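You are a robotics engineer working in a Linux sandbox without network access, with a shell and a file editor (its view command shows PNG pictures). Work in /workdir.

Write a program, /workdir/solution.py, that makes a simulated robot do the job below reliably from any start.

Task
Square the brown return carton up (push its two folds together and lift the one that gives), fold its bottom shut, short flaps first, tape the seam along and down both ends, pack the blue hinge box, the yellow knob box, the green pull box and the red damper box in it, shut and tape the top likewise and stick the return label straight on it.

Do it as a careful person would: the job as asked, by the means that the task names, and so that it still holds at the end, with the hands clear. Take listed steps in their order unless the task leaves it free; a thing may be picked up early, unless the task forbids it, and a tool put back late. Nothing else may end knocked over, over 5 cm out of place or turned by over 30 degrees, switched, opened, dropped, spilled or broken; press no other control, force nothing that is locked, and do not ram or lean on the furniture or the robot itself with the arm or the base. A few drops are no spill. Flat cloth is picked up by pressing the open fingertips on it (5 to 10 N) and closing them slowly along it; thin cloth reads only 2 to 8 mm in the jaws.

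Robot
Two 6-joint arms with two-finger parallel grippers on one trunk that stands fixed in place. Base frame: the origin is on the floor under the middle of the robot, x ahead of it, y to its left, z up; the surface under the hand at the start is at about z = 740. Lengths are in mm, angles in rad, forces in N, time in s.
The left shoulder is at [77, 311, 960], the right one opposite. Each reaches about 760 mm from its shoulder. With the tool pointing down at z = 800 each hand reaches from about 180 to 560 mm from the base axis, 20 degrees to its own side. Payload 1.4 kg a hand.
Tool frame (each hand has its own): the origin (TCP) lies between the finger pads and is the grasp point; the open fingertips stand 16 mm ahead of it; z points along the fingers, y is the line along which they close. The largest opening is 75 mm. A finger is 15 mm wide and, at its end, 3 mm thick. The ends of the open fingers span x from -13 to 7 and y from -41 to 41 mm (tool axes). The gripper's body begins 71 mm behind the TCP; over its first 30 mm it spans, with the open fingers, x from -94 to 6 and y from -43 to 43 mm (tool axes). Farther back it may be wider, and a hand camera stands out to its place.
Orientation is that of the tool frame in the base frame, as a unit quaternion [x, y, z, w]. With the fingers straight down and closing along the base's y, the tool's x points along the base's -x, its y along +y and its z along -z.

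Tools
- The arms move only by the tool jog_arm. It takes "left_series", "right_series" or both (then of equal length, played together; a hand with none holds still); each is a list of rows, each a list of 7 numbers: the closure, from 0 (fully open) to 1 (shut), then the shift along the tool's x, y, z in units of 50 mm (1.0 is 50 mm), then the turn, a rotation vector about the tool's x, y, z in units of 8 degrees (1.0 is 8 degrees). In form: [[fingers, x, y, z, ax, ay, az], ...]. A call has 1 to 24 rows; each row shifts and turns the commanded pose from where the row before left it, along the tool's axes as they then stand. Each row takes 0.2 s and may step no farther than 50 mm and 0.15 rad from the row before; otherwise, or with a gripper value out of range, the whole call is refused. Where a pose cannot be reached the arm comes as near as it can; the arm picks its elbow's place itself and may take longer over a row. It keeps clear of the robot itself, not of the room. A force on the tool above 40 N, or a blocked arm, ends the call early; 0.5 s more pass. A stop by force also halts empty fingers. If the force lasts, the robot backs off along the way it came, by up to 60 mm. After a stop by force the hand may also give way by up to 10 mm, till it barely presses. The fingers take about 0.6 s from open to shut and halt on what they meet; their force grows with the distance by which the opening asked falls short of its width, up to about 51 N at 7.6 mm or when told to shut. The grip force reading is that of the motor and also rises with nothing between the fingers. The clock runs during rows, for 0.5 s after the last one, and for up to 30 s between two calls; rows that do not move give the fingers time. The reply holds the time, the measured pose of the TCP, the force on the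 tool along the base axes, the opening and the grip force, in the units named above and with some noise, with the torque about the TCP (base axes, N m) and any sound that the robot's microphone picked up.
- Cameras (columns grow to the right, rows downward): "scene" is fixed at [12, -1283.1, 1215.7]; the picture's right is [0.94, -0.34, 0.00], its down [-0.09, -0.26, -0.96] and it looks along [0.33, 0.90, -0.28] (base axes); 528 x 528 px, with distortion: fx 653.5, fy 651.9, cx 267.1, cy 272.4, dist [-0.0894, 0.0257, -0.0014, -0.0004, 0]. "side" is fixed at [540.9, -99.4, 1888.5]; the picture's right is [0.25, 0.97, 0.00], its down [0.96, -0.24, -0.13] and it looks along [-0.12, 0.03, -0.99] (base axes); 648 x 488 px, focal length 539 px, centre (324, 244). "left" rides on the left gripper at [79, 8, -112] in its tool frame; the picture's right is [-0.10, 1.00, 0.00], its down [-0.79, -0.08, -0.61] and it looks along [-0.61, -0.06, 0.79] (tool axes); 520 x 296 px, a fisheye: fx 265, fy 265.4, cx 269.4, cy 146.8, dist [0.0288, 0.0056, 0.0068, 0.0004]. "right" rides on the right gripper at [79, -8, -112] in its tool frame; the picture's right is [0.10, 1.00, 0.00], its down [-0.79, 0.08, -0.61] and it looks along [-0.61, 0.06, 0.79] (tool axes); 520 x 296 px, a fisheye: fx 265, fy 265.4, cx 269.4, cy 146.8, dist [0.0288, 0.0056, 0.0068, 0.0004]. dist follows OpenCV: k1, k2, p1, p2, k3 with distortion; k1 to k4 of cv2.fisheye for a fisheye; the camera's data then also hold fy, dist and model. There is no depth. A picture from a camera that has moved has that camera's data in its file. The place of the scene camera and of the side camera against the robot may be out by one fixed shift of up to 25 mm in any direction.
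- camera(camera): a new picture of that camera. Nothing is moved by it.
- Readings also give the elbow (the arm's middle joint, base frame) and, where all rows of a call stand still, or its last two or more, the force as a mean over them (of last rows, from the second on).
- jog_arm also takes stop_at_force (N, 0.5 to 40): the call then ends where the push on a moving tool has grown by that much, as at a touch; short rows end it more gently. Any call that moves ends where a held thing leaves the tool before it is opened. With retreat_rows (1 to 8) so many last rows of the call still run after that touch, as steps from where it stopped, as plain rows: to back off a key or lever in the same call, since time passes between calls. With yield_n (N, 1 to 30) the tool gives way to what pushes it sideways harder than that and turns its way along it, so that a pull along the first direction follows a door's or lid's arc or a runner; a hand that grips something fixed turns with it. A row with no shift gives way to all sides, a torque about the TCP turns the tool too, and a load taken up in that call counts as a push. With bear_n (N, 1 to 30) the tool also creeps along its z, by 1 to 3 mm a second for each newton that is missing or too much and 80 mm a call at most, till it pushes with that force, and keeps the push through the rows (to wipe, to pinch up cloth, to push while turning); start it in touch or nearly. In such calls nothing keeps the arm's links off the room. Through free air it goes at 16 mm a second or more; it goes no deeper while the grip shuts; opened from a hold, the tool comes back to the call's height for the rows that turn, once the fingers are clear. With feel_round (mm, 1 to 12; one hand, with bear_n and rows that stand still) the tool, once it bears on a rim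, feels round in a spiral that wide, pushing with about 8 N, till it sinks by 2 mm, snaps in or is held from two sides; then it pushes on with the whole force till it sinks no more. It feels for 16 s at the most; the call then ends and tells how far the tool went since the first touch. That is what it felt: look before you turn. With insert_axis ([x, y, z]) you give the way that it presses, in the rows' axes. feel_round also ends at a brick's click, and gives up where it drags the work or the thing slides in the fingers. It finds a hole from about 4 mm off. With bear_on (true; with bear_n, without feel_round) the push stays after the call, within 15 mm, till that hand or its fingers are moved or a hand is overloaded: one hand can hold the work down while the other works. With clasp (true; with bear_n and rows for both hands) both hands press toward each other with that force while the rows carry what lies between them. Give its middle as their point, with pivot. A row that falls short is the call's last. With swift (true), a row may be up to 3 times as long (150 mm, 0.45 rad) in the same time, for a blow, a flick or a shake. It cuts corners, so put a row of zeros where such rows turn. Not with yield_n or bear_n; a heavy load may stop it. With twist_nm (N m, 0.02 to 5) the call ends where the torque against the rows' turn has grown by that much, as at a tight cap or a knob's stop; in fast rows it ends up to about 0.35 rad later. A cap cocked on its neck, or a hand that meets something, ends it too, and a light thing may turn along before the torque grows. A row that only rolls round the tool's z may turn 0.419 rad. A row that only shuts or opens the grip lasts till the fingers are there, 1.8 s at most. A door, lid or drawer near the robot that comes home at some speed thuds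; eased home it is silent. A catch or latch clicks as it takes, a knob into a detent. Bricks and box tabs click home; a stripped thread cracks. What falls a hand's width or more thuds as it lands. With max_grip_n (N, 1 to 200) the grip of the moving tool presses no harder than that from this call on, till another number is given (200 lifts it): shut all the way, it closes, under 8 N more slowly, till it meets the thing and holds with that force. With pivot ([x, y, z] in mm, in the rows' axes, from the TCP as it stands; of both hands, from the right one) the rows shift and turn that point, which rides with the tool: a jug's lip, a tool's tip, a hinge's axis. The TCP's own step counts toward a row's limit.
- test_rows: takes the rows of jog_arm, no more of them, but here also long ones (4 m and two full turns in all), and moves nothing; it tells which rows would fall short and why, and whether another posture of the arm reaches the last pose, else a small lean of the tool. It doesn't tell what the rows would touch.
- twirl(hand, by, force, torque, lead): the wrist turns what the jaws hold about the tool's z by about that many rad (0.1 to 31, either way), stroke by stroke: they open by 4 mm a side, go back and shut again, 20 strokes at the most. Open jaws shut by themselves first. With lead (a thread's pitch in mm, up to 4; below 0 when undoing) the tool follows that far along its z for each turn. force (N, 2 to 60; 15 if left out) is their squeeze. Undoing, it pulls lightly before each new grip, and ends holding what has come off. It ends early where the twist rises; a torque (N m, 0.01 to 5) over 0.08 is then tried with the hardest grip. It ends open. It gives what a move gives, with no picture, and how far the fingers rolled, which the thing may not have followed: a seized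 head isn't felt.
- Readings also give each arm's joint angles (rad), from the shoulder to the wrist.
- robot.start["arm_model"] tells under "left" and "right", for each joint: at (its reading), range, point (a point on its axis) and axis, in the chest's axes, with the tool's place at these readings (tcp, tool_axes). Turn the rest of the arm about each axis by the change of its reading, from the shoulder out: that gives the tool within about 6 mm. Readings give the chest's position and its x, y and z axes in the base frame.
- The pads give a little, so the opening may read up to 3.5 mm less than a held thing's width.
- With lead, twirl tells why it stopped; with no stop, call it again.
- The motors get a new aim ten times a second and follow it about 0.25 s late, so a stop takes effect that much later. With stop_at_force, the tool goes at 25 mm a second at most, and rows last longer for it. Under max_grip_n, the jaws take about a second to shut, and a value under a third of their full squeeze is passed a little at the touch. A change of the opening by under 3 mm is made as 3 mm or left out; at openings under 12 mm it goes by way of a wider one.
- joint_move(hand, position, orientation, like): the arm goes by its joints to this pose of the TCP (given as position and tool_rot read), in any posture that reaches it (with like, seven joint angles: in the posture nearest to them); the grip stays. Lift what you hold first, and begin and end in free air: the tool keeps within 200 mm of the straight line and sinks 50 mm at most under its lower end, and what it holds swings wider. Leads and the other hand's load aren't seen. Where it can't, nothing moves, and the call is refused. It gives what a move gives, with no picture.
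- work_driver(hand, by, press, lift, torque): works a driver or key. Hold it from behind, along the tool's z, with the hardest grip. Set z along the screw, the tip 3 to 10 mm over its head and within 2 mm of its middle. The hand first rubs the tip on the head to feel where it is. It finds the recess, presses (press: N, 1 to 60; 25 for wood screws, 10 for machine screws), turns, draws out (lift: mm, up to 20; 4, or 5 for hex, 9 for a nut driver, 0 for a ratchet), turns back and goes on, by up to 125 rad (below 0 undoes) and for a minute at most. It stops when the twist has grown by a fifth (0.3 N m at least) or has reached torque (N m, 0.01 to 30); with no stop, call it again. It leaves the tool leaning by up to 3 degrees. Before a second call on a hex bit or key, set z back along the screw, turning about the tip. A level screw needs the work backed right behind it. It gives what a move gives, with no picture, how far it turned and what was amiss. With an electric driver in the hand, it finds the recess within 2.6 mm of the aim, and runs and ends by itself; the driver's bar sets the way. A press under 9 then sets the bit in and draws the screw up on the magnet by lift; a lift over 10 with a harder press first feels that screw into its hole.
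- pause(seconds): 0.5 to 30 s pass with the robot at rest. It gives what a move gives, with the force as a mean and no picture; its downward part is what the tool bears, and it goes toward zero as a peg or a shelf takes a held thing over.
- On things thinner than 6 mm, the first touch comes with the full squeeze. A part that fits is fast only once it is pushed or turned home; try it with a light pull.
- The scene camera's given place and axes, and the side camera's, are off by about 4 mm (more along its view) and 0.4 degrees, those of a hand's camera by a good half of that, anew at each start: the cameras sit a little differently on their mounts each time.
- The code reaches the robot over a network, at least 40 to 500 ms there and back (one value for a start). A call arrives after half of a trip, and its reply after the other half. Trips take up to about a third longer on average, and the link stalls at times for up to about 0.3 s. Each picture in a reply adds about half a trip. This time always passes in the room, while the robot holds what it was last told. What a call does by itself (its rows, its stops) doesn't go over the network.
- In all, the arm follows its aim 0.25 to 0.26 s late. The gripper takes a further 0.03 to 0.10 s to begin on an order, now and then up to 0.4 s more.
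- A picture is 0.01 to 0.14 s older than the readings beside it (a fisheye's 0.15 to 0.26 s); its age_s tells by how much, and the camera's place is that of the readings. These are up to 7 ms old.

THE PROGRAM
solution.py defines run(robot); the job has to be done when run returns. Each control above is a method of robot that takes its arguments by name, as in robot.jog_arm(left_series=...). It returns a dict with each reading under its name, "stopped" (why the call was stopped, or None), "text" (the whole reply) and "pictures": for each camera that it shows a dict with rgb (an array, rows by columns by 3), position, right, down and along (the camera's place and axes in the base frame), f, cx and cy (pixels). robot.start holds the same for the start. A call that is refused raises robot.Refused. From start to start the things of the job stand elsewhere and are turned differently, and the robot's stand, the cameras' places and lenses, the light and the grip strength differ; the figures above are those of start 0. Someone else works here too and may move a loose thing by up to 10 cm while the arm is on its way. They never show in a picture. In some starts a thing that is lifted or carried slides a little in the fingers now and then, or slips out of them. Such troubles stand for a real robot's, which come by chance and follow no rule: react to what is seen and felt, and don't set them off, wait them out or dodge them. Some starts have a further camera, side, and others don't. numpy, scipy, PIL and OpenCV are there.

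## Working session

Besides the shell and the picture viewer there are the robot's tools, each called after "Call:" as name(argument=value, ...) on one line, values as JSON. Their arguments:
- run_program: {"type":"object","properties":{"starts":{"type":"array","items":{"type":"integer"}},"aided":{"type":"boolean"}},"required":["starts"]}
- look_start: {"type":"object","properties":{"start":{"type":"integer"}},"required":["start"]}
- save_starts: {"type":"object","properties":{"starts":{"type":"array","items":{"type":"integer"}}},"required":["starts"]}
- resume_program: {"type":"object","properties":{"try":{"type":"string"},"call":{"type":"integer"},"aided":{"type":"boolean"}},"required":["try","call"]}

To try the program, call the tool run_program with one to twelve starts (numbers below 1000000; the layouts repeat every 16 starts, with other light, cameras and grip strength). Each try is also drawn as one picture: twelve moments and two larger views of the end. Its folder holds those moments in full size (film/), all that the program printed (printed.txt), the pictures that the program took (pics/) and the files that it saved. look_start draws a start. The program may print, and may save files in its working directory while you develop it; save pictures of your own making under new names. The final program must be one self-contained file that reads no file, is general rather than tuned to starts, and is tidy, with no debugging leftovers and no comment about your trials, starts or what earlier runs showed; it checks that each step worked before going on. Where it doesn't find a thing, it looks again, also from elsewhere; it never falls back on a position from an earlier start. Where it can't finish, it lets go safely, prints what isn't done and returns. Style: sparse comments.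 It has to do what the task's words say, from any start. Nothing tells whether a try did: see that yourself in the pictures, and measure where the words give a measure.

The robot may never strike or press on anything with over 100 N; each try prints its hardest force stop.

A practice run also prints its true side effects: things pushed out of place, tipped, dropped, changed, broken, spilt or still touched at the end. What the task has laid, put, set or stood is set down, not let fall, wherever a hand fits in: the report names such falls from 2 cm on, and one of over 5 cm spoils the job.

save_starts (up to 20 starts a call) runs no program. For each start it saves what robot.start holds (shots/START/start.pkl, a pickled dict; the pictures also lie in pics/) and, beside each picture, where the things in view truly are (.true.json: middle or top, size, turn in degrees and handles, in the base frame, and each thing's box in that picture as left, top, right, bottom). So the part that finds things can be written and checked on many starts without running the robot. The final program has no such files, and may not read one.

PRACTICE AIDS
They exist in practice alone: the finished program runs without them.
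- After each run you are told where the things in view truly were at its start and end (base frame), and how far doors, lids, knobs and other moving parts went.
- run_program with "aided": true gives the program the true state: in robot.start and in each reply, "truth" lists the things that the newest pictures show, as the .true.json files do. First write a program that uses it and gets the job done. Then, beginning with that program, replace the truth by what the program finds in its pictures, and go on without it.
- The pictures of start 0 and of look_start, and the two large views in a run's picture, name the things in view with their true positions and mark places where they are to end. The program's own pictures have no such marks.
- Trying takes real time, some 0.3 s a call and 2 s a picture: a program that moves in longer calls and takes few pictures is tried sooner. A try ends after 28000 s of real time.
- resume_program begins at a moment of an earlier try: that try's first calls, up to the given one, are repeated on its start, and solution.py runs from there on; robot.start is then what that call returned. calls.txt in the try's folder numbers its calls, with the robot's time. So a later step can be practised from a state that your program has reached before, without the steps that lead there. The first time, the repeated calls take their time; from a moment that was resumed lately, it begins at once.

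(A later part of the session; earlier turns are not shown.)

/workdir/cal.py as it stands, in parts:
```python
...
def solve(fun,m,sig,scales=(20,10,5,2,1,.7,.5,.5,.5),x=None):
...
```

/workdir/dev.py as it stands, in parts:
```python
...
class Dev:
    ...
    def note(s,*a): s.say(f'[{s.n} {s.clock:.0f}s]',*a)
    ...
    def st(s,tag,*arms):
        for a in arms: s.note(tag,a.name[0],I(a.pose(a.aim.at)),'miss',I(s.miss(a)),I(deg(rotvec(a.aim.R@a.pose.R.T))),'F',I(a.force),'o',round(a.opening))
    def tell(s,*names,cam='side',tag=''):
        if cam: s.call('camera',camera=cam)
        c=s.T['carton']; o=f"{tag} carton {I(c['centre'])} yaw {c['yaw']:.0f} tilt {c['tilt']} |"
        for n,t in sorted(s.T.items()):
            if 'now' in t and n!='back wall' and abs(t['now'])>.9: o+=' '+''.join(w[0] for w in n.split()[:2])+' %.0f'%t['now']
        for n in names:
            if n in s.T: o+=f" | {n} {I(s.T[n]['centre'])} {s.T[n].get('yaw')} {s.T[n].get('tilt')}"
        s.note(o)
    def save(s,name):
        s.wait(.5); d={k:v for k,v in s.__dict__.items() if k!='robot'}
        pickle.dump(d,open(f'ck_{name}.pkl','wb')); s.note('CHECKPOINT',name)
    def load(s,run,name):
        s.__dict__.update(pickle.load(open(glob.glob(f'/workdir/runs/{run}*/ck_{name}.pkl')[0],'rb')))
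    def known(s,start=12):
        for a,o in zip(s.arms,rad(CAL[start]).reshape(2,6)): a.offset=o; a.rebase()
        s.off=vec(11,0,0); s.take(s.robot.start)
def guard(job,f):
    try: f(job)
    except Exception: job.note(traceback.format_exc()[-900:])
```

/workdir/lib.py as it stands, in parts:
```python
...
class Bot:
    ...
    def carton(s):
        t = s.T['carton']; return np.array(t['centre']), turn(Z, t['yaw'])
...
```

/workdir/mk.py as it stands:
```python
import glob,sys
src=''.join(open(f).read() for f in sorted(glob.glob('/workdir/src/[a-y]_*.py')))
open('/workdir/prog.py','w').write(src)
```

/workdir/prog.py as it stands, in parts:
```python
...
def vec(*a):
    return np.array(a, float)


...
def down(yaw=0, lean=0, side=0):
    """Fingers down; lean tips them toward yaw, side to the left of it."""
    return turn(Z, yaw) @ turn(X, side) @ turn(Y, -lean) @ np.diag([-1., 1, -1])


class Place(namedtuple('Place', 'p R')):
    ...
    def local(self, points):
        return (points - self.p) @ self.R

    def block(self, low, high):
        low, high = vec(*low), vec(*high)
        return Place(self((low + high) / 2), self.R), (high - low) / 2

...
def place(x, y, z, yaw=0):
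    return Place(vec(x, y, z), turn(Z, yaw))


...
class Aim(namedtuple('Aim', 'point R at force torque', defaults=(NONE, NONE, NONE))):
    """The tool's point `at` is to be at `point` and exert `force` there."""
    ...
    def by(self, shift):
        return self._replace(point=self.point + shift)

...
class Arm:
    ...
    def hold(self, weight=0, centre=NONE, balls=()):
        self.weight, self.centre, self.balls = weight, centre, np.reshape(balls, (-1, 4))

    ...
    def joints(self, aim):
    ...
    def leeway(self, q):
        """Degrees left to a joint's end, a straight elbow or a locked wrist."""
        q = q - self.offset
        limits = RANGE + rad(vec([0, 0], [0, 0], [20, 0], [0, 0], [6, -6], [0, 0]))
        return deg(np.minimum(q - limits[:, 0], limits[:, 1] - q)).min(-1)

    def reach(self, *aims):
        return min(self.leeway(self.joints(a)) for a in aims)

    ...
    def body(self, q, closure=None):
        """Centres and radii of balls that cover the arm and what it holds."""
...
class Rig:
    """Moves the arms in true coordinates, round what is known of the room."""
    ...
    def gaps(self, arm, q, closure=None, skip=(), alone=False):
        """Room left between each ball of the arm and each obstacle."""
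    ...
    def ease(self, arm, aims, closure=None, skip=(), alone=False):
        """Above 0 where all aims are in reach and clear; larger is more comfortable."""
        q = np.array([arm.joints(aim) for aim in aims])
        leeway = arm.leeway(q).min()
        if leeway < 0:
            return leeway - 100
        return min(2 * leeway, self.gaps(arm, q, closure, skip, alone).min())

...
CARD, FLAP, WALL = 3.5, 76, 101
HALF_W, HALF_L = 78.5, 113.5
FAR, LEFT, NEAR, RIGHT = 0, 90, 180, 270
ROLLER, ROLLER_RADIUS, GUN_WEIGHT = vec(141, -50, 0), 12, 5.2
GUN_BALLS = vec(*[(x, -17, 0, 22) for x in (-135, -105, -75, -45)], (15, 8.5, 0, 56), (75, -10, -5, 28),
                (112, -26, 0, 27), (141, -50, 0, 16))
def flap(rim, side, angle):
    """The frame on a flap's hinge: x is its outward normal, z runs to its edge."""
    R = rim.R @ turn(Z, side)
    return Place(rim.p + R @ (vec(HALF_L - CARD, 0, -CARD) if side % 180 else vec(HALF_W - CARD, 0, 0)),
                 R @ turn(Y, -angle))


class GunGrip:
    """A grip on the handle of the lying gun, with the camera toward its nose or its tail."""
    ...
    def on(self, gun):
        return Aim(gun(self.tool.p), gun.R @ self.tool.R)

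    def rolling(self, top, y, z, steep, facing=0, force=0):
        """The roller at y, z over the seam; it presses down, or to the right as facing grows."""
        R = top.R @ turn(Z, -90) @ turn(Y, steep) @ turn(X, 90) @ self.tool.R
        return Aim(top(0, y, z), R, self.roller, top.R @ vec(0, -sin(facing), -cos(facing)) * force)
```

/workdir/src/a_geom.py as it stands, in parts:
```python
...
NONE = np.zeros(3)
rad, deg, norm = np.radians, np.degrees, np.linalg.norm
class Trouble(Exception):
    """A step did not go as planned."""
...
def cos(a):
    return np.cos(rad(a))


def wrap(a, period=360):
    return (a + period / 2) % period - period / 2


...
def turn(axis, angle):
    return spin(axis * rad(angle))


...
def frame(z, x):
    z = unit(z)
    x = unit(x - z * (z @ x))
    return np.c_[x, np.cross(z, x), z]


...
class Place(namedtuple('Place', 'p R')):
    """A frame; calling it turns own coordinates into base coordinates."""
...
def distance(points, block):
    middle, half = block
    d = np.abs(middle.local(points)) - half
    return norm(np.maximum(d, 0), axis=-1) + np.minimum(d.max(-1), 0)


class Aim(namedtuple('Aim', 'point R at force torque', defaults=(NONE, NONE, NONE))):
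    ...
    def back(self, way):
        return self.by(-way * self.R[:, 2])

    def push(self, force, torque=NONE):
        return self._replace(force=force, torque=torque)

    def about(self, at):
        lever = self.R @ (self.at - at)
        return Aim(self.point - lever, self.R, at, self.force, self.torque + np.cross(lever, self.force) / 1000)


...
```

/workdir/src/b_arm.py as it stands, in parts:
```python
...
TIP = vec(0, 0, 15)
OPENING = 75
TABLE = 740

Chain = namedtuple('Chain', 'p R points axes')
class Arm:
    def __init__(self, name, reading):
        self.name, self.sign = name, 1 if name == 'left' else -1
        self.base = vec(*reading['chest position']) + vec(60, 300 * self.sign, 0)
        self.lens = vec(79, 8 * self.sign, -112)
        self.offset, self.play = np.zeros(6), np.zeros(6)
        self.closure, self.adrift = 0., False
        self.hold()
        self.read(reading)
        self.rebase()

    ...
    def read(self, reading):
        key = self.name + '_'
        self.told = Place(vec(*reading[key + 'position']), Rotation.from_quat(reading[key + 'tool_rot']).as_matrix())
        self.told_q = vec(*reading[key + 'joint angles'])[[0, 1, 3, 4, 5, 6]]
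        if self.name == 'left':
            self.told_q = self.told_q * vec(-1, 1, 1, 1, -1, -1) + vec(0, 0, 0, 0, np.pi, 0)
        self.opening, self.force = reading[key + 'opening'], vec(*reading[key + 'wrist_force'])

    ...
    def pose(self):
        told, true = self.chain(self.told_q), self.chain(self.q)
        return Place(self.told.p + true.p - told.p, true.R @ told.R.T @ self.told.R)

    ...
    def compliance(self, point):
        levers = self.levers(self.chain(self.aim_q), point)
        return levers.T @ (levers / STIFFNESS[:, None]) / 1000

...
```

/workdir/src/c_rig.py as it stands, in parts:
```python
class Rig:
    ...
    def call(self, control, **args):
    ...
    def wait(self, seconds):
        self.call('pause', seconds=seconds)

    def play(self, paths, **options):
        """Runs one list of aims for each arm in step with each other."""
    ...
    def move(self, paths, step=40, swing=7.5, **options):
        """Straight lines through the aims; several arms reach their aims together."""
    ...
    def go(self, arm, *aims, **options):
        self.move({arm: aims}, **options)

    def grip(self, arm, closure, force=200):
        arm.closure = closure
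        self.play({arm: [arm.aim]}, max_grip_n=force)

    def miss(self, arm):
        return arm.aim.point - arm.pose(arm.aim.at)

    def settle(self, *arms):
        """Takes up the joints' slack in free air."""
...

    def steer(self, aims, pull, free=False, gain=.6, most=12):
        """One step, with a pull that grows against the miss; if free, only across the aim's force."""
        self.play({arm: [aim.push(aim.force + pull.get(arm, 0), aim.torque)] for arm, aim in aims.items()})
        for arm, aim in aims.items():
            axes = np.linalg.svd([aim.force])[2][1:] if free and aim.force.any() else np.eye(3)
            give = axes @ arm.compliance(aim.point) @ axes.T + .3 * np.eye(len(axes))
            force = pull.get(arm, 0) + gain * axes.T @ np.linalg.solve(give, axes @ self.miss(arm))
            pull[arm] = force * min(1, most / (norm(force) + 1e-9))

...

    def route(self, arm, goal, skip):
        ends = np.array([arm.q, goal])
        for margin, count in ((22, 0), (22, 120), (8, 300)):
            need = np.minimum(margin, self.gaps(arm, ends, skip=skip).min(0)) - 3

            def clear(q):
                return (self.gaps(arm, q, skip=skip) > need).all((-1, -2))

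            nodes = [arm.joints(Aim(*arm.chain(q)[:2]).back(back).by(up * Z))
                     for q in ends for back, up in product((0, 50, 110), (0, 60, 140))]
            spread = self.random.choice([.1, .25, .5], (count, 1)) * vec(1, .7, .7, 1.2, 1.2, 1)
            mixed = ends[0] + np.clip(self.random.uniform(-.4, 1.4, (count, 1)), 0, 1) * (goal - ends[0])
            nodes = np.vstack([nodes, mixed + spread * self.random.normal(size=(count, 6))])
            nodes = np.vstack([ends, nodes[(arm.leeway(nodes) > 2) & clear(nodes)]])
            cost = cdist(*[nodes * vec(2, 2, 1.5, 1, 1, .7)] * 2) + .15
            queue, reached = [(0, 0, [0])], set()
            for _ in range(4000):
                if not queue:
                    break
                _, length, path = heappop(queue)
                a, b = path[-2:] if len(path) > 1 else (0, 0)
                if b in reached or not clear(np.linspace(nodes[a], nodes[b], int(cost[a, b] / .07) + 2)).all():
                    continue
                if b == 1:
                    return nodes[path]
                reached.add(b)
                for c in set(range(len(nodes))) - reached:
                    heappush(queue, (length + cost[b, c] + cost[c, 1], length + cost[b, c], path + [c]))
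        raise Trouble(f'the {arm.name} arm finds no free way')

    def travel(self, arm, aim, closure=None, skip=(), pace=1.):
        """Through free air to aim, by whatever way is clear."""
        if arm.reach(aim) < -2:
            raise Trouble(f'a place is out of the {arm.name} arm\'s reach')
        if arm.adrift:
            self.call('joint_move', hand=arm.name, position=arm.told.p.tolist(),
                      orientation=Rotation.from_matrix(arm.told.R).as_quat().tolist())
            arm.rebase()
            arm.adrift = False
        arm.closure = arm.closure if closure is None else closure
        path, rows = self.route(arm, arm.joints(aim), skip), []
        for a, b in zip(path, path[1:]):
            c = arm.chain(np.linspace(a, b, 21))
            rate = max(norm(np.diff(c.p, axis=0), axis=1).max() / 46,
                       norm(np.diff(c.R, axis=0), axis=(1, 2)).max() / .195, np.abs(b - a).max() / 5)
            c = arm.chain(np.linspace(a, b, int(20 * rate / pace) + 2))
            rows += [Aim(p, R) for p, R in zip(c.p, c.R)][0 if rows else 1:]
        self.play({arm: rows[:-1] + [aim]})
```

View /workdir/v/a.png

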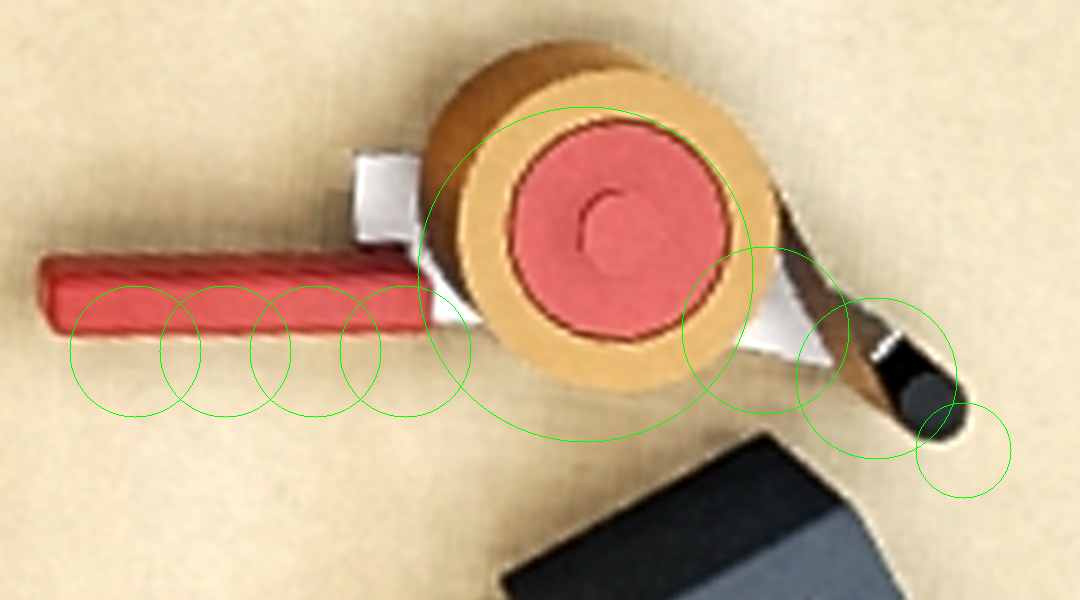

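```bash
cd /workdir; cat > t.py <<'E'
from dev import *
class Fake:
    start=pickle.load(open('shots/12/start.pkl','rb'))
b=Rig(Fake); L,R=b.arms
E_=HALF_L+12
g=GunGrip(-56,4,True); R.hold(*g.load); R.closure=.7; L.closure=1
for h in (920.5,848):
 for xc,yc,yaw in ((430,-60,10),(400,-60,10),(430,-20,15),(400,-20,15),(400,-100,5),(400,20,22),(440,-100,5)):
    top=place(xc,yc,h,yaw); res=[]
    Rs=[g.rolling(top,*a) for a in ((95,12,25),(E_,0,20),(E_,-55,20),(E_,-60,48))]
    RB=[R.body(R.joints(a)) for a in Rs]; C=np.vstack([c for c,_ in RB]); S=np.hstack([s for _,s in RB])
    b.room['carton']=[top.block((-78,-113,740-h),(78,113,0))]
    for cx,cy,az,lean,side in product((0,35),(-40,0),(-130,-100,-70,-40,-10),(0,15,30,45),(-25,0,25)):
        a=Aim(top(cx,cy,1),down(az,lean,side),vec(3,0,16)); q=L.joints(a); lee=min(L.leeway(q),L.reach(a.by(30*Z)))
        if lee<4: continue
        c,s=L.body(q); gap=(cdist(c,C)-S-s[:,None]).min(); own=b.gaps(L,q,alone=True)[[*range(9),*range(19,len(s))]].min()
        res.append((round(min(gap,own+20)),round(lee),cx,cy,az,lean,side))
    print(h,xc,yc,yaw,'R',round(b.ease(R,Rs,alone=True,skip=['carton'])),sorted(res)[::-1][:3])
E
python3 t.py
```

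```text
920.5 430 -60 10 R 43 [(16, 70, 0, -40, -10, 45, -25), (16, 54, 0, 0, -40, 45, 25), (12, 53, 0, 0, -10, 45, 0)]
920.5 400 -60 10 R 37 [(9, 52, 0, 0, -40, 45, 25), (7, 67, 0, 0, -40, 45, 0), (3, 69, 0, -40, -10, 45, -25)]
920.5 430 -20 15 R 48 [(9, 57, 0, 0, -40, 45, 25), (7, 56, 0, 0, -10, 45, 0), (6, 68, 0, 0, -40, 45, 0)]
920.5 400 -20 15 R 42 [(-3, 56, 0, 0, -10, 45, -25), (-5, 66, 0, 0, -40, 45, 0), (-5, 54, 0, 0, -40, 45, 25)]
920.5 400 -100 5 R 34 [(14, 66, 0, -40, -10, 45, -25), (13, 64, 0, 0, -40, 45, 0), (7, 68, 0, 0, -10, 45, -25)]
920.5 400 20 22 R 47 [(-20, 50, 0, 0, -10, 45, -25), (-25, 59, 0, 0, -40, 45, 0), (-26, 57, 0, 0, -40, 45, 25)]
920.5 440 -100 5 R 42 [(17, 58, 0, -40, -10, 45, -25), (13, 56, 0, 0, -40, 45, 0), (11, 43, 0, 0, -10, 45, 0)]
848 430 -60 10 R 11 [(32, 54, 0, 0, -10, 45, 0), (31, 71, 0, -40, -10, 45, -25), (23, 68, 0, -40, -40, 45, 0)]
848 400 -60 10 R -1 [(14, 52, 0, 0, -40, 45, 25), (12, 52, 0, 0, -10, 45, 0), (11, 65, 0, -40, -10, 45, -25)]
848 430 -20 15 R 1 [(15, 56, 0, 0, -10, 45, 0), (13, 55, 0, -40, -40, 45, 25), (11, 35, 0, 0, -130, 0, 25)]
848 400 -20 15 R -1 [(-2, 54, 0, 0, -40, 45, 25), (-3, 57, 0, 0, -40, 45, 0), (-3, 48, 0, 0, -10, 45, -25)]
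848 400 -100 5 R 8 [(28, 66, 0, -40, -10, 45, -25), (23, 65, 0, -40, -40, 45, 0), (20, 53, 35, 0, -40, 45, 25)]
848 400 20 22 R -1 [(-19, 42, 0, 0, -10, 45, -25), (-21, 50, 0, 0, -40, 45, 25), (-21, 50, 0, 0, -40, 45, 0)]
848 440 -100 5 R 32 [(35, 56, 0, -40, -40, 45, 0), (30, 68, 0, -40, -10, 45, -25), (29, 48, 35, 0, -10, 45, 0)]
```

```bash
cd /workdir; python3 - <<'E'
s=open('src/c_rig.py').read()
i=s.index("    def steer("); j=s.index("    def route(")
s=s[:i]+'''    def follow(self, paths, free=False, gain=.6, most=12):
        """Aim by aim, with a pull that grows against the miss; if free, only across the aim's force."""
        for i in range(max(map(len, paths.values()))):
            aims = {arm: path[min(i, len(path) - 1)] for arm, path in paths.items()}
            across = {arm: np.linalg.svd([aim.force])[2][1:] if free and aim.force.any() else np.eye(3)
                      for arm, aim in aims.items()}
            pull = {arm: axes.T @ axes @ arm.pull for arm, axes in across.items()}
            self.play({arm: [aim.push(aim.force + pull[arm], aim.torque)] for arm, aim in aims.items()})
            for arm, axes in across.items():
                give = axes @ arm.compliance(arm.aim.point) @ axes.T + .3 * np.eye(len(axes))
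                force = pull[arm] + gain * axes.T @ np.linalg.solve(give, axes @ self.miss(arm))
                arm.pull = force * min(1, most / (norm(force) + 1e-9))

    def gaps(self, arm, q, closure=None, skip=(), partner=None):
        """Room left between each ball of the arm and each obstacle; partner lists the other arm's aims."""
        centres, radii = arm.body(q, closure)
        gaps = [distance(centres, block) for name, blocks in self.room.items() if name not in skip for block in blocks]
        shoulder = norm(centres - arm.base, axis=-1) - 65
        shoulder[..., :2] = 1000
        gaps.append(shoulder)
        other = self.other(arm)
        for posture in [other.q] if partner is None else map(other.joints, partner):
            balls, size = other.body(posture)
            gaps.append((cdist(centres.reshape(-1, 3), balls) - size).min(1).reshape(centres.shape[:-1]))
        return np.stack(gaps, -1) - radii[:, None]

    def ease(self, arm, aims, closure=None, skip=(), partner=(), tips=True):
        """Above 0 where all aims are in reach and clear; larger is more comfortable."""
        q = np.array([arm.joints(aim) for aim in aims])
        leeway = arm.leeway(q).min()
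        if leeway < 0:
            return leeway - 100
        gaps = self.gaps(arm, q, closure, skip, partner)
        return min(2 * leeway, (gaps if tips else np.delete(gaps, FINGER_ENDS, 1)).min())

'''+s[j:]
i=s.index("            cost = cdist("); j=s.index("        raise Trouble(f'the {arm.name} arm finds")
s=s[:i]+'''            path = shortest(nodes, vec(2, 2, 1.5, 1, 1, .7) / .07, clear)
            if path is not None:
                return path
'''+s[j:]
s=s.replace("""        arm.closure = arm.closure if closure is None else closure
        path""","""        arm.closure, arm.pull = arm.closure if closure is None else closure, NONE
        path""")
open('src/c_rig.py','w').write(s)
s=open('src/b_arm.py').read()
s=s.replace("self.closure, self.adrift = 0., False","self.closure, self.adrift, self.pull = 0., False, NONE").replace("OPENING = 75\n","OPENING = 75\nFINGER_ENDS = range(9, 15)\n")
open('src/b_arm.py','w').write(s)
s=open('src/a_geom.py').read()
s=s.rstrip()+'''


def shortest(nodes, scale, clear):
    """A way from the first node to the second; scale turns their units into checked steps."""
    cost = cdist(nodes * scale, nodes * scale) + 2
    queue, reached = [(0, 0, [0, 0])], set()
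    for _ in range(4000):
        if not queue:
            break
        _, length, path = heappop(queue)
        a, b = path[-2:]
        if b in reached or not clear(np.linspace(nodes[a], nodes[b], int(cost[a, b]))).all():
            continue
        if b == 1:
            return nodes[path[1:]]
        reached.add(b)
        for c in set(range(len(nodes))) - reached:
            heappush(queue, (length + cost[b, c] + cost[c, 1], length + cost[b, c], path + [c]))
    return None


def ramp(*rows, step):
    """Rows filled in so that no column changes by more than its step."""
    rows = vec(*rows)
    return [row for a, b in zip(rows, rows[1:])
            for row in np.linspace(a, b, int(np.max(np.abs(b - a) / step) - 1e-6) + 2)[1:]]


def choose(options, rate, enough, least, what):
    """The first option that is good enough, or else the best."""
    best, mark = None, least
    for option in options:
        value = rate(option)
        if value >= enough:
            return option
        if value > mark:
            best, mark = option, value
    if best is None:
        raise Trouble(f'no room or reach {what}')
    return best


'''
open('src/a_geom.py','w').write(s)
E
cat > src/h_job.py <<'E'
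# ---------------------------------------------------------------- the job

LOW_TIP, PIN_TIP = vec(0, -39, 16), vec(0, -3, 15)
LEGS, BASE = FLAP + WALL, WALL + CARD
TAPE_SPOT, PACK_SPOT = place(432, -80, TABLE, 7), place(400, 25, TABLE, 7)


class Job(Eyes):
    def rest(self, *arms):
        for arm in arms:
            self.travel(arm, Aim(vec(270, 460 * arm.sign, 980), down(35 * arm.sign, 15)))

    def press(self, arm, aim, force):
        """Comes down on aim and tells the height at which it bears."""
        self.go(arm, aim, aim.push(-force * Z), step=4)
        return arm.pose(aim.at)[2]

    # squaring

    @staticmethod
    def pin(flat, y, z):
        return Aim(flat(0, y, z), flat.R @ down(0, 0, 35), PIN_TIP)

    @staticmethod
    def lifter(flat, angle, off=3, force=2):
        wall = Place(flat(110, -105, 0), flat.R @ turn(Y, -angle))
        return Aim(wall(np.interp(angle, (0, 50), (140, 128)), 0, -off), flat.R @ down(90, 0, 42), LOW_TIP,
                   force * wall.R[:, 2] - max(cos(angle), 0) * flat.R[:, 0])

    def pin_flat(self, flat):
        """Sets the left fingertips on the ledge of the lower bottom flap."""
        left = self.left
        self.travel(left, self.pin(flat, -142, 40), 1)
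        self.go(left, self.pin(flat, -142, 10), step=15)
        floor = self.press(left, self.pin(flat, -142, 0), 2) - TABLE
        pressed = self.press(left, self.pin(flat, -142, 0), 8)
        self.go(left, self.pin(flat, -142, 0), self.pin(flat, -142, floor + 9), self.pin(flat, -136, floor + 5), step=3)
        self.settle(left)
        self.go(left, self.pin(flat, -119, floor + 5), step=3)
        self.note('pin free', left.pose(PIN_TIP)[2] - TABLE - floor)
        return self.press(left, self.pin(flat, -119, floor + 3), 8) - pressed

    def square(self):
        left, right = self.arms
        flat = self.find_flat()
        start = self.lifter(flat, 0, 0, 0).push(NONE)
        outside = start.by(38 * flat.R[:, 0])
        self.travel(right, outside.by(60 * Z), 0)
        ledge = self.pin_flat(flat)
        self.note('ledge', ledge)
        flat = Place(flat(0, 4, 0), flat.R)
        self.go(right, outside.by(10 * Z), step=20)
        self.go(right, outside.push(-Z), start.push(-Z - flat.R[:, 0]), step=4)
        self.go(right, *[self.lifter(flat, a) for a in range(4, 105, 5)], step=8)
        held = left.aim.about(PIN_TIP + 6 * X)
        leaning = held._replace(R=turn(flat.R[:, 1], -25) @ held.R)
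        self.go(left, leaning, swing=4)
        self.go(right, *[self.lifter(flat, a, force=3) for a in range(110, 136, 5)], step=12)
        self.tell()
        self.wait(20)
        self.go(right, *[self.lifter(flat, a, 8, 0) for a in range(135, 60, -10)], self.lifter(flat, 55, 25, 0), step=15)
        loose = leaning.push(NONE)
        self.go(left, loose, loose.by(5 * Z), loose.by(flat.R @ vec(0, -25, 20)), step=12)
        self.carton_lies(place(*flat.p, flat.yaw + 90), LEGS)

    # turning the carton over

    def stand_up(self, length, spot):
        """Pinches the lying carton's upper flap and tips it away from the robot onto spot."""
        right = self.right
        lying = self.find_lying(length)
        first, last = lying((length + FLAP) / 2, 0, 0), spot(-HALF_W, 0, 0)

        def lifting(pitch, slant, y):
            part, lift, bend = (np.interp(pitch, (0, 20, 42, 55, 65, 75, 85, 90), column) for column in (
                (0, .18, .5, .8, .96, 1, 1, 1), (0, 0, 10, 30, 30, 10, 5, 0), (15, 8, 5, 5, 5, 0, 0, 0)))
            R = turn(Z, lying.yaw + part * wrap(spot.yaw - lying.yaw)) @ turn(Y, pitch)
            hinge = Place(first + part * (last - first) + lift * Z + R @ vec(-length, y, 155), R @ turn(Y, bend))
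            return Aim(hinge(28 - FLAP, 0, 0), hinge.R @ turn(Z, slant) @ frame(X, -Y))

        def way(grip):
            return [lifting(0, *grip).back(55)] + [lifting(pitch, *grip) for pitch in range(0, 91, 5)]

        aims = way(choose(product((35, 45, 25, 55), (0, -30)), lambda grip: self.ease(right, way(grip), 1, ['carton']),
                          15, -8, 'to stand the carton up'))
        self.travel(right, aims[0], .3)
        self.go(right, aims[1], step=10)
        self.grip(right, 1)
        self.st('pinched', right)
        self.go(right, *aims[2:], step=14, swing=5)
        self.grip(right, .5)
        self.go(right, aims[-1].back(55), step=12)
        self.carton_stands(spot, length, FLAP)

    # flaps

    def fold_short(self, height, left_most):
        """Bends the short flaps far enough in for them to stay level; the left one may meet the contents."""
        rim = self.find_rim(height, 0, 0)
        most = {self.left: left_most, self.right: 152}

        def pusher(arm, angle, off=0, force=0):
            hinge = flap(rim, LEFT if arm is self.left else RIGHT, angle)
            lean = np.interp(angle, (100, 150), (35, 26))
            return Aim(hinge(CARD + off, 0, 58), rim.R @ down(-90 * arm.sign, lean), TIP, -force * hinge.R[:, 0])

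        for arm in self.arms:
            self.travel(arm, pusher(arm, 0, 45), 1)
        self.move({arm: [pusher(arm, 0, 8)] for arm in self.arms}, step=15)
        self.move({arm: [pusher(arm, min(a, most[arm]), 0, np.interp(a, (0, 20, 130, 150), (0, 3, 3, 5)))
                         for a in range(0, 153, 8)] for arm in self.arms}, step=12)
        self.st('short', *self.arms); self.tell()
        self.wait(25)
        self.move({arm: [pusher(arm, min(a, most[arm]), off) for a, off in ((140, 2), (110, 8), (80, 8), (50, 20))]
                   for arm in self.arms}, step=14)
        self.tell()

    def fold_long(self, height):
        """Creases the near flap, then the far one; each hand in turn keeps the carton in place."""
        left, right = self.arms
        rim = self.find_rim(height, 90, 0)

        def pusher(arm, angle, y, off=0, force=0):
            hinge = flap(rim, FAR if arm is left else NEAR, angle)
            return Aim(hinge(CARD + off + 4 * cos(angle), y, 58), rim.R @ down(-90 * arm.sign, 45), TIP,
                       -force * hinge.R[:, 0])

        def pinch(angle, moment=0):
            hinge = flap(rim, FAR, angle)
            return Aim(hinge(CARD / 2, 78, 48), hinge.R @ down(-90, 55), torque=-moment * rim.R[:, 1])

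        astride = Aim(rim(HALF_W + 1 - 13, 66, -1), rim.R @ down(-90, 50), vec(6, 0, 16))
        self.travel(left, astride.by(rim.R @ vec(7, 20, 100)), .5)
        self.travel(right, pusher(right, 0, -25, 45))
        self.go(left, astride.by(rim.R @ vec(7, 12, 40)), astride.by(7 * rim.R[:, 0]).push(-1.5 * Z), step=12)
        left.closure = 1 - 26 / OPENING
        self.move({left: [astride.push(-1.5 * Z)], right: [pusher(right, 0, -25, 2)]}, step=10)
        self.st('astride', *self.arms); self.tell()
        angles = range(0, 91, 5)
        force = {a: np.interp(a, (0, 10, 30, 60), (0, 7, 7, 5)) for a in angles}
        self.follow({left: [astride.push(-force[a] * cos(a) * rim.R[:, 0] - 1.5 * Z) for a in angles],
                     right: [pusher(right, a, np.interp(a, (50, 90), (-25, -10)), 0, force[a]) for a in angles]}, gain=.5)
        self.st('near', *self.arms); self.tell()
        self.move({left: [astride], right: [pusher(right, 90, -10, 0, 14)]})
        self.go(left, pinch(0), step=12)
        self.grip(left, 1)
        self.go(left, *[pinch(a, min(.45, a * .04)) for a in range(0, 71, 10)], step=8, swing=4)
        self.tell()
        self.grip(left, .8)
        self.go(left, pinch(70).back(50), step=15)
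        over = pusher(left, 40, 45, 20)
        self.go(left, left.aim.by(70 * Z))
        left.closure = 1
        self.go(left, over.by(rim.R @ vec(0, 20, 20)), over)
        self.go(left, *[pusher(left, a, 45, 0, min(9, (a - 40) / 4)) for a in range(40, 91, 10)], step=8)
        self.tell()
        self.wait(10)
        self.move({arm: [pusher(arm, a, y, off) for a, off in ((90, 0), (75, 0), (60, 3), (40, 25))]
                   for arm, y in ((left, 45), (right, -10))}, step=12)
        self.move({arm: [arm.aim.back(50)] for arm in self.arms})
        self.carton_stands(self.carton, height, 55)
        self.tell()


E
cat > src/g_eyes.py <<'E'
class Eyes(Rig):
    def carton_lies(self, lying, length):
        self.carton = lying
        half = (length + FLAP) / 2
        self.room['carton'] = [lying.block((-half, -HALF_L, 0), (half, HALF_L, 2 * HALF_W))]

    def carton_stands(self, spot, height, flaps):
        self.carton = spot
        self.room['carton'] = [spot.block((-HALF_W, -HALF_L, 0), (HALF_W, HALF_L, height + flaps))]


E
cat > aid.py <<'E'
from dev import *
BOX={'blue hinge box':(100,55,38),'yellow knob box':(75,50,38),'green pull box':(125,40,30),'red damper box':(70,45,28)}
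class Aid(Dev,Job):
    def things(s):
        s.tell(); s.call('camera',camera='scene')
        for n,d in BOX.items():
            t=s.T[n]; s.room[n]=[place(*t['centre'],t['yaw']).block(-vec(*d)/2,vec(*d)/2)]
        t=s.T['return label']; s.room['feeder']=[place(*t['centre'],t['yaw']).block((-60,-57,-75),(60,86,2))]
        s.room['card']=[place(770,50,740).block((0,-215,0),(200,215,290))]; s.edge=295
        s.find_gun()
    def find_gun(s):
        s.tell(); t=s.T['red tape gun']; g=place(*t['centre'],t['yaw'])
        s.room['gun']=[g.block((-153,-29,-29),(-33,-5,20)),g.block((-40,-46,-29),(70,63,29)),g.block((70,-62,-29),(153,0,29))]; return g
    def find_flat(s):
        s.tell(); t=s.T['carton']; c=place(*t['centre'][:2],740,t['yaw']); s.room['carton']=[c.block((-112,-128,0),(262,128,12))]; return c
    def body(s):
        s.tell(); s.call('camera',camera='scene'); return (s.T['carton']['centre']+s.T['back wall']['centre'])/2,wrap(s.T['carton']['yaw']+90,180)
    def find_lying(s,length):
        m,yaw=s.body(); c=place(*m[:2],740,yaw); c=Place(c(-(76-(length-101))/2,0,0),c.R); s.carton_lies(c,length); return c
    def find_rim(s,height,short,long):
        m,yaw=s.body(); s.carton_stands(place(*m[:2],740,yaw),height,76*cos(min(short,long))+4); return place(*m[:2],740+height,yaw)
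E
cat > solution.py <<'E'
import sys; sys.path.insert(0,'/workdir')
from aid import *
def main(b):
    b.known(); L,R=b.arms; b.things(); b.square(); b.tell(); b.save('square')
    b.rest(L); b.stand_up(LEGS,place(420,-30,740,5)); b.tell(); b.save('stand')
    b.fold_short(LEGS,152); b.save('short')
    b.fold_long(LEGS); b.save('long')
def run(robot): guard(Aid(robot),main)
E
python3 mk.py; python3 -c "import aid"
```

```text
(no output)
```

Call:
run_program(starts=[12], aided=true)

```text
start 12: the program ran to its end; ended at 219 s after 94 calls; force stops 0; side effects: none; picture: runs/062_start12/film.png
truly, at the start (base frame, mm): brown return carton middle [430.0, 133.0, 742.0], turned -94.0 degrees; blue hinge box middle [457.0, 318.0, 759.0], turned 5.0 degrees; brown return carton inside top [386.0, 137.0, 818.0], turned -94.0 degrees; yellow knob box middle [555.0, 435.0, 759.0], turned 135.0 degrees; green pull box middle [685.0, 58.0, 755.0], turned -119.0 degrees; red damper box middle [673.0, 280.0, 754.0], turned -76.0 degrees; return label middle [547.0, -405.0, 815.0], turned -90.0 degrees; brown return carton back bottom flap middle [330.0, -9.0, 751.0], turned to 0.0 degrees (shut 90.0, open 0.0); brown return carton back wall middle [418.0, -16.0, 751.0], turned to 178.0 degrees (shut 90.0, open 0.0); brown return carton left bottom flap middle [348.0, 175.0, 748.0], turned to 0.0 degrees (shut 90.0, open 0.0); brown return carton left wall middle [433.0, 168.0, 748.0], turned to 2.0 degrees (shut 90.0, open 0.0); brown return carton front bottom flap middle [341.0, 140.0, 742.0], turned to 0.0 degrees (shut 90.0, open 0.0); brown return carton back top flap middle [507.0, -23.0, 751.0], turned to 0.0 degrees (shut 90.0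, open 0.0); brown return carton left top flap middle [517.0, 162.0, 748.0], turned to 0.0 degrees (shut 90.0, open 0.0); brown return carton front top flap middle [519.0, 126.0, 742.0], turned to 0.0 degrees (shut 90.0, open 0.0); red tape gun middle [545.0, -205.0, 769.0], turned 24.0 degrees
truly, at the end (base frame, mm): brown return carton middle [383.0, -45.0, 866.0], turned -79.0 degrees; blue hinge box middle [457.0, 318.0, 759.0], turned 5.0 degrees; brown return carton inside top [459.0, -30.0, 911.0], turned -79.0 degrees; yellow knob box middle [555.0, 435.0, 759.0], turned 135.0 degrees; green pull box middle [685.0, 58.0, 755.0], turned -119.0 degrees; red damper box middle [673.0, 280.0, 754.0], turned -76.0 degrees; return label middle [547.0, -405.0, 815.0], turned -90.0 degrees; brown return carton front bottom flap middle [413.0, -39.0, 940.0], turned to 53.5 degrees (shut 90.0, open 0.0); brown return carton back bottom flap middle [505.0, -22.0, 941.0], turned to 52.1 degrees (shut 90.0, open 0.0); brown return carton left bottom flap middle [444.0, 42.0, 911.0], turned to 93.8 degrees (shut 90.0, open 0.0); brown return carton right bottom flap middle [473.0, -103.0, 910.0], turned to 94.1 degrees (shut 90.0, open 0.0); brown return carton left wall middle [437.0, 79.0, 866.0], turned to 89.5 degrees (shut 90.0, open 0.0); brown return carton back wall middle [534.0, -16.0, 866.0], turned to 90.5 degrees (shut 90.0, open 0.0); brown return carton right wall middle [481.0, -140.0, 866.0], turned to 89.5 degrees (shut 90.0, open 0.0); brown return carton left top flap middle [437.0, 79.0, 782.0], turned to 0.0 degrees (shut 90.0, open 0.0); brown return carton front top flap middle [385.0, -44.0, 778.0], turned to 2.1 degrees (shut 90.0, open 0.0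)
truly, parts that move: brown return carton back bottom flap turns from 90 (shut) to 0 (open) degrees: 0 at the start, -9.4 to 88.6 on the way, 52.1 at the end; brown return carton back wall turns from 90 (shut) to 0 (open) degrees: 178 at the start, 45 to 178 on the way, 90.5 at the end; brown return carton left bottom flap turns from 90 (shut) to 0 (open) degrees: 0 at the start, 0 to 154.2 on the way, 93.8 at the end; brown return carton left wall turns from 90 (shut) to 0 (open) degrees: 2 at the start, 2 to 135 on the way, 89.5 at the end; brown return carton front bottom flap turns from 90 (shut) to 0 (open) degrees: 0 at the start, -1.5 to 90.7 on the way, 53.5 at the end; brown return carton back top flap turns from 90 (shut) to 0 (open) degrees: 0 at the start, -0.8 to 1 on the way, 0.5 at the end; brown return carton left top flap turns from 90 (shut) to 0 (open) degrees: 0 at the start, 0 to 0 on the way, 0 at the end; brown return carton front top flap turns from 90 (shut) to 0 (open) degrees: 0 at the start, 0 to 6.6 on the way, 2.1 at the end
```

```bash
cd /workdir; ./ll
```

```text
[1 0s] carton [419 133 742] yaw -94 tilt 0 | lw 2
[3 0s] carton [419 133 742] yaw -94 tilt 0 | lw 2
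[4 0s] carton [419 133 742] yaw -94 tilt 0 | lw 2
[9 12s] left hand out of reach, : row 3 (row 3: the arm would meet the robot's body; short by 6.0 mm and 0.017 rad)
[10 13s] left hand out of reach, : row 1 (row 1: the arm would meet the robot's body; short by 17.0 mm and 0.07 rad)
[13 18s] pin free 2.769609107082829
[14 19s] ledge 1.1663761358842066
[21 39s] carton [426 133 742] yaw -95 tilt 0 | lw 135 rb 4 rw 135
[25 67s] carton [426 133 742] yaw -95 tilt 0 | lw 93 rb 2 rw 93
[26 69s] CHECKPOINT square
[29 76s] carton [426 133 742] yaw -95 tilt 0 | lw 93 rb 2 rw 93
[34 89s] pinched r [328 116 911] miss [0 0 -3] [0 0 0] F [0 -1 2] o 3
[39 101s] carton [364 -38 866] yaw -80 tilt 90 | lw 86 rb 1 rw 86
[40 103s] CHECKPOINT stand
[41 103s] carton [364 -38 866] yaw -80 tilt 90 | lw 86 rb 1 rw 86
[46 117s] short l [423 53 862] miss [4 -6 2] [-2 -1 0] F [0 -5 4] o 0
[46 117s] short r [456 -118 861] miss [-1 8 2] [2 0 0] F [-3 4 3] o 0
[47 117s] carton [366 -38 866] yaw -81 tilt 90 | bb -2 fb -2 lb 154 lw 87 rb 155 rw 88
[50 146s] carton [366 -38 866] yaw -81 tilt 90 | bb -2 fb -2 lb 94 lw 88 rb 94 rw 88
[51 148s] CHECKPOINT short
[52 148s] carton [366 -38 866] yaw -81 tilt 90 | bb -2 fb -2 lb 94 lw 88 rb 94 rw 88
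[57 158s] astride l [495 50 906] miss [3 -3 10] [-1 -2 0] F [2 0 0] o 26
[57 158s] astride r [354 -18 975] miss [1 1 0] [0 0 0] F [-3 0 -1] o 0
[58 158s] carton [366 -38 866] yaw -81 tilt 90 | bb -2 bt 1 fb -2 lb 95 lw 87 rb 94 rw 87
[77 179s] near l [498 45 920] miss [-1 2 -4] [1 0 0] F [2 2 0] o 26
[77 179s] near r [431 -22 918] miss [-7 0 3] [0 2 0] F [1 1 5] o 0
[78 179s] carton [377 -45 866] yaw -76 tilt 90 | bb 3 fb 89 ft 4 lb 94 lw 87 rb 94 rw 87
[83 189s] carton [371 -45 866] yaw -79 tilt 90 | bb 69 fb 91 ft 4 lb 95 lw 91 rb 96 rw 91
[89 200s] carton [368 -46 866] yaw -79 tilt 90 | bb 88 fb 91 ft 7 lb 95 lw 91 rb 97 rw 91
[93 217s] carton [372 -45 866] yaw -79 tilt 90 | bb 52 fb 54 ft 2 lb 94 lw 90 rb 94 rw 90
[94 219s] CHECKPOINT long
```

```bash
cd /workdir; cat > src/i_tape.py <<'E'
    # the tape gun

    def take_gun(self, grip):
        right = self.right
        aim = grip.on(self.find_gun())
        self.travel(right, aim.by(80 * Z), .2)
        self.go(right, aim, step=15)
        self.settle(right)
        self.grip(right, 1)
        self.st('gun', right)
        right.hold(*grip.load)
        del self.room['gun']
        self.go(right, aim.by(90 * Z), step=12)

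    def lay_gun(self, grip, gun):
        right = self.right
        aim = grip.on(gun)
        self.travel(right, aim.by(70 * Z), pace=.7)
        self.go(right, aim.by(12 * Z), step=20)
        self.go(right, aim.by(-2 * Z), step=4)
        right.hold()
        self.go(right, aim)
        self.grip(right, .2)
        self.go(right, aim.by(80 * Z), step=25)
        self.gun_lies(gun)

    def gun_room(self, gun, keep=()):
        """How freely the gun would lie there."""
        balls = gun(GUN_BALLS[:, :3])
        blocks = [b for name, blocks in self.room.items() if name not in ('gun', 'table', 'robot') for b in blocks]
        return min(min((distance(balls, b) - GUN_BALLS[:, 3]).min() for b in [*blocks, *keep]),
                   self.inside_table(balls[3:]).min() - 25, self.inside_table(balls).min() + 20)

    def park_gun(self):
        """Lays the gun down turned, clear of the work, so that it can be taken with the camera toward its nose."""
        right = self.right
        self.gun_home = self.find_gun()
        self.carry_grip = grip = choose([GunGrip(-66, lean, False) for lean in (10, 20, 30)], lambda g: self.ease(
            right, [g.on(self.gun_home).by(z * Z) for z in (0, 90)], .2, ['gun'], tips=False), 12, -10, 'to take the gun')
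        keep = [TAPE_SPOT.block((-105, -135, 0), (135, 260, 200))]

        def rate(gun):
            room = self.gun_room(gun, keep)
            aims = [g.on(gun).by(z * Z) for g in (grip, TAPING) for z in (0, 90)]
            return room - 100 if room < 0 else min(room, self.ease(right, aims, .2, ['gun', 'table']))

        spots = sorted(product(range(200, 700, 20), range(-640, -200, 20), range(-140, -10, 10)),
                       key=lambda s: norm(vec(*s) - (330, -400, -80)))
        self.gun_park = choose((place(x, y, GUN_HEIGHT, yaw) for x, y, yaw in spots), rate, 18, 2, 'to lay the gun aside')
        self.note('park', self.gun_park.p, self.gun_park.yaw)
        self.take_gun(grip)
        self.lay_gun(grip, self.gun_park)

    def tape(self, height):
        left, right = self.arms
        self.take_gun(TAPING)
        self.travel(right, TAPING.rolling(Place(self.carton(0, 0, height), self.carton.R), -230, 40, 70), pace=.7)
        rim = self.find_rim(height, 90, 50)

        def flatten(z, force=0):
            return Aim(rim(0, 10, z), rim.R @ down(-90, 45), vec(4, 0, 16), -force * Z)

        self.travel(left, flatten(80), .25)
        self.go(left, flatten(40), flatten(25, 8), step=8)
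        left.closure = .5
        self.go(left, flatten(CARD, 14), flatten(CARD, 18), step=6)
        self.st('flat', left)
        rim = self.find_rim(height, 90, 90)
        top, end = Place(rim(0, 0, CARD), rim.R), HALF_L + ROLLER_RADIUS

        def roll(*rows):
            self.follow({right: [TAPING.rolling(top, *row) for row in ramp(*rows, step=(9, 7, 3, 30, 2.5))]}, free=True)
            self.note('roller', I(top.local(right.pose(TAPING.roller))), rows[-1], right.pull)

        start = TAPING.rolling(top, -end - 25, -58, 80)
        self.travel(right, start, pace=.7)
        roll((-end - 25, -58, 80, -90, 0), (-end - 20, -58, 80, -90, 0), (-end - 3, -58, 80, -90, 0), (-end, -58, 80, -90, 6))
        roll((-end, -58, 80, -90, 6), (-end, -12, 80, -90, 6))
        roll((-end, -12, 80, -90, 6), (-end, -4, 80, -90, 1), (-end + 3, 9, 80, -45, 1))
        roll((-end + 3, 9, 80, -45, 1), (-HALF_L + 4, 12, 78, 0, 3), (-HALF_L + 6, 12, 78, 0, 12))
        roll((-HALF_L + 6, 12, 78, 0, 12), (-75, 12, 70, 0, 12))
        self.tell('red tape gun'); self.save('leg1')
        self.top = top
        self.tape2()

    def tape2(self):
        left, right = self.arms
        top, end = self.top, HALF_L + ROLLER_RADIUS

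        def roll(*rows):
            self.follow({right: [TAPING.rolling(top, *row) for row in ramp(*rows, step=(9, 7, 3, 30, 2.5))]}, free=True)
            self.note('roller', I(top.local(right.pose(TAPING.roller))), rows[-1], right.pull)

        self.go(left, left.aim.push(NONE), left.aim.push(NONE).by(top.R @ vec(0, 60, 40)))
        ahead = [TAPING.rolling(top, *row) for row in ((100, 12, 28), (end, 0, 22), (end, -58, 22), (end, -62, 48))]
        self.travel(left, Aim(vec(330, 560, 1150), down(35, 50)), 1)
        roll((-75, 12, 70, 0, 12), (20, 12, 55, 0, 11), (100, 12, 28, 0, 10))
        self.tell('red tape gun'); self.call('camera', camera='scene')
        holds = [Aim(top(x, y, 0), down(yaw, lean, side), vec(3, 0, 16)) for x, y, yaw, lean, side in product(
            (0, 25), (0, -20, -40), (-10, -40), (45, 55), (0, -20, 20))]
        hold = choose(holds, lambda a: self.ease(left, [a, a.by(30 * Z)], 1, ['carton'], ahead), 30, -10, 'to hold the carton')
        self.note('hold', top.local(hold.point), self.ease(left, [hold], 1, ['carton'], ahead))
        self.travel(left, hold.by(35 * Z))
        self.go(left, hold.by(3 * Z), step=12)
        self.follow({left: [hold.push(-force * Z) for force in (3, 8, 13, 18, 20)]}, free=True)
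        self.st('hold', left); self.tell('red tape gun'); self.call('camera', camera='scene')
        roll((100, 12, 28, 0, 10), (HALF_L - 6, 12, 25, 0, 9), (HALF_L - 2, 12, 24, 0, 1.5), (end - 3, 9, 23, 45, 1))
        roll((end - 3, 9, 23, 45, 1), (end, -5, 22, 90, 1.5), (end, -8, 22, 90, 6.5))
        roll((end, -8, 22, 90, 6.5), (end, -58, 22, 90, 6.5))
        self.tell('red tape gun'); self.call('camera', camera='scene')
        roll((end, -58, 22, 90, 6.5), (end, -62, 40, 90, 6.5), (end + 2, -62, 50, 90, 5))
        roll((end + 2, -62, 50, 90, 5), (end + 4, -62, 50, 90, 0), (end + 30, -62, 50, 90, 0))
        self.tell('red tape gun')
        self.go(left, hold, hold.by(35 * Z))
        self.travel(left, Aim(vec(330, 560, 1150), down(35, 50)))
        self.call('camera', camera='scene')
        self.lay_gun(TAPING, self.gun_park)


E
python3 - <<'E'
s=open('/workdir/src/e_things.py').read()
s=s.replace("ROLLER, ROLLER_RADIUS, GUN_WEIGHT = vec(141, -50, 0), 12, 5.2","ROLLER, ROLLER_RADIUS, GUN_WEIGHT, GUN_HEIGHT = vec(141, -50, 0), 12, 5.2, TABLE + 29").rstrip()+"\n\n\nTAPING = GunGrip(-56, 4, True)\n\n\n"
open('/workdir/src/e_things.py','w').write(s)
s=open('/workdir/src/g_eyes.py').read().rstrip()+'''

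    def gun_lies(self, gun):
        self.room['gun'] = [gun.block((-153, -29, -29), (-33, -5, 20)), gun.block((-40, -46, -29), (70, 63, 29)),
                            gun.block((70, -62, -29), (153, 0, 29))]


'''
open('/workdir/src/g_eyes.py','w').write(s)
s=open('/workdir/aid.py').read()
s=s.replace("    def find_flat","    def inside_table(s,P): return np.minimum(P[...,0]-s.edge,P[...,1]+600)\n    def find_flat")
open('/workdir/aid.py','w').write(s)
s=open('/workdir/mk.py').read()
s=s.replace("open('/workdir/prog.py','w').write(src)","open('/workdir/prog.py','w').write(src+'\\nI=lambda v: np.round(v).astype(int)\\n')")
open('/workdir/mk.py','w').write(s)
E
python3 mk.py; cat > t.py <<'E'
from aid import *
class Fake:
    start=pickle.load(open('shots/12/start.pkl','rb'))
b=Job(Fake); L,R=b.arms
for x in (419,435,450,470):
  for y in (50,133,250):
    a=b.pin(place(x,y,740,-94),-142,0); g=b.gaps(L,L.joints(a),1,['table'])[:,0]; print(x,y,g.argmin(),g.min().round(),I(L.body(L.joints(a))[0][g.argmin()]),L.reach(a).round(),end=' | ')
  print()
E
python3 t.py
cat > solution.py <<'E'
import sys; sys.path.insert(0,'/workdir')
from aid import *
def main(b):
    b.load('062','square'); L,R=b.arms
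    b.rest(L); b.park_gun(); b.tell('red tape gun'); b.save('parked')
    b.stand_up(LEGS,place(412,-80,740,3)); b.tell(); b.save('stand')
    b.fold_short(LEGS,152); b.save('short')
    b.fold_long(LEGS); b.save('long')
    b.tape(LEGS); b.tell('red tape gun'); b.save('taped')
def run(robot): guard(Aid(robot),main)
E
```

```text
419 50 8 -7.0 [173  23 890] 41.0 | 419 133 8 -7.0 [173 106 890] 21.0 | 419 250 8 -7.0 [173 223 890] -1.0 | 
435 50 8 1.0 [189  23 890] 42.0 | 435 133 8 1.0 [189 106 890] 23.0 | 435 250 8 1.0 [189 223 890] 1.0 | 
450 50 8 13.0 [204  23 890] 43.0 | 450 133 8 13.0 [204 106 890] 25.0 | 450 250 8 13.0 [204 223 890] 4.0 | 
470 50 30 29.0 [222  23 893] 45.0 | 470 133 30 29.0 [222 106 893] 27.0 | 470 250 30 29.0 [222 223 893] 8.0 | 
```

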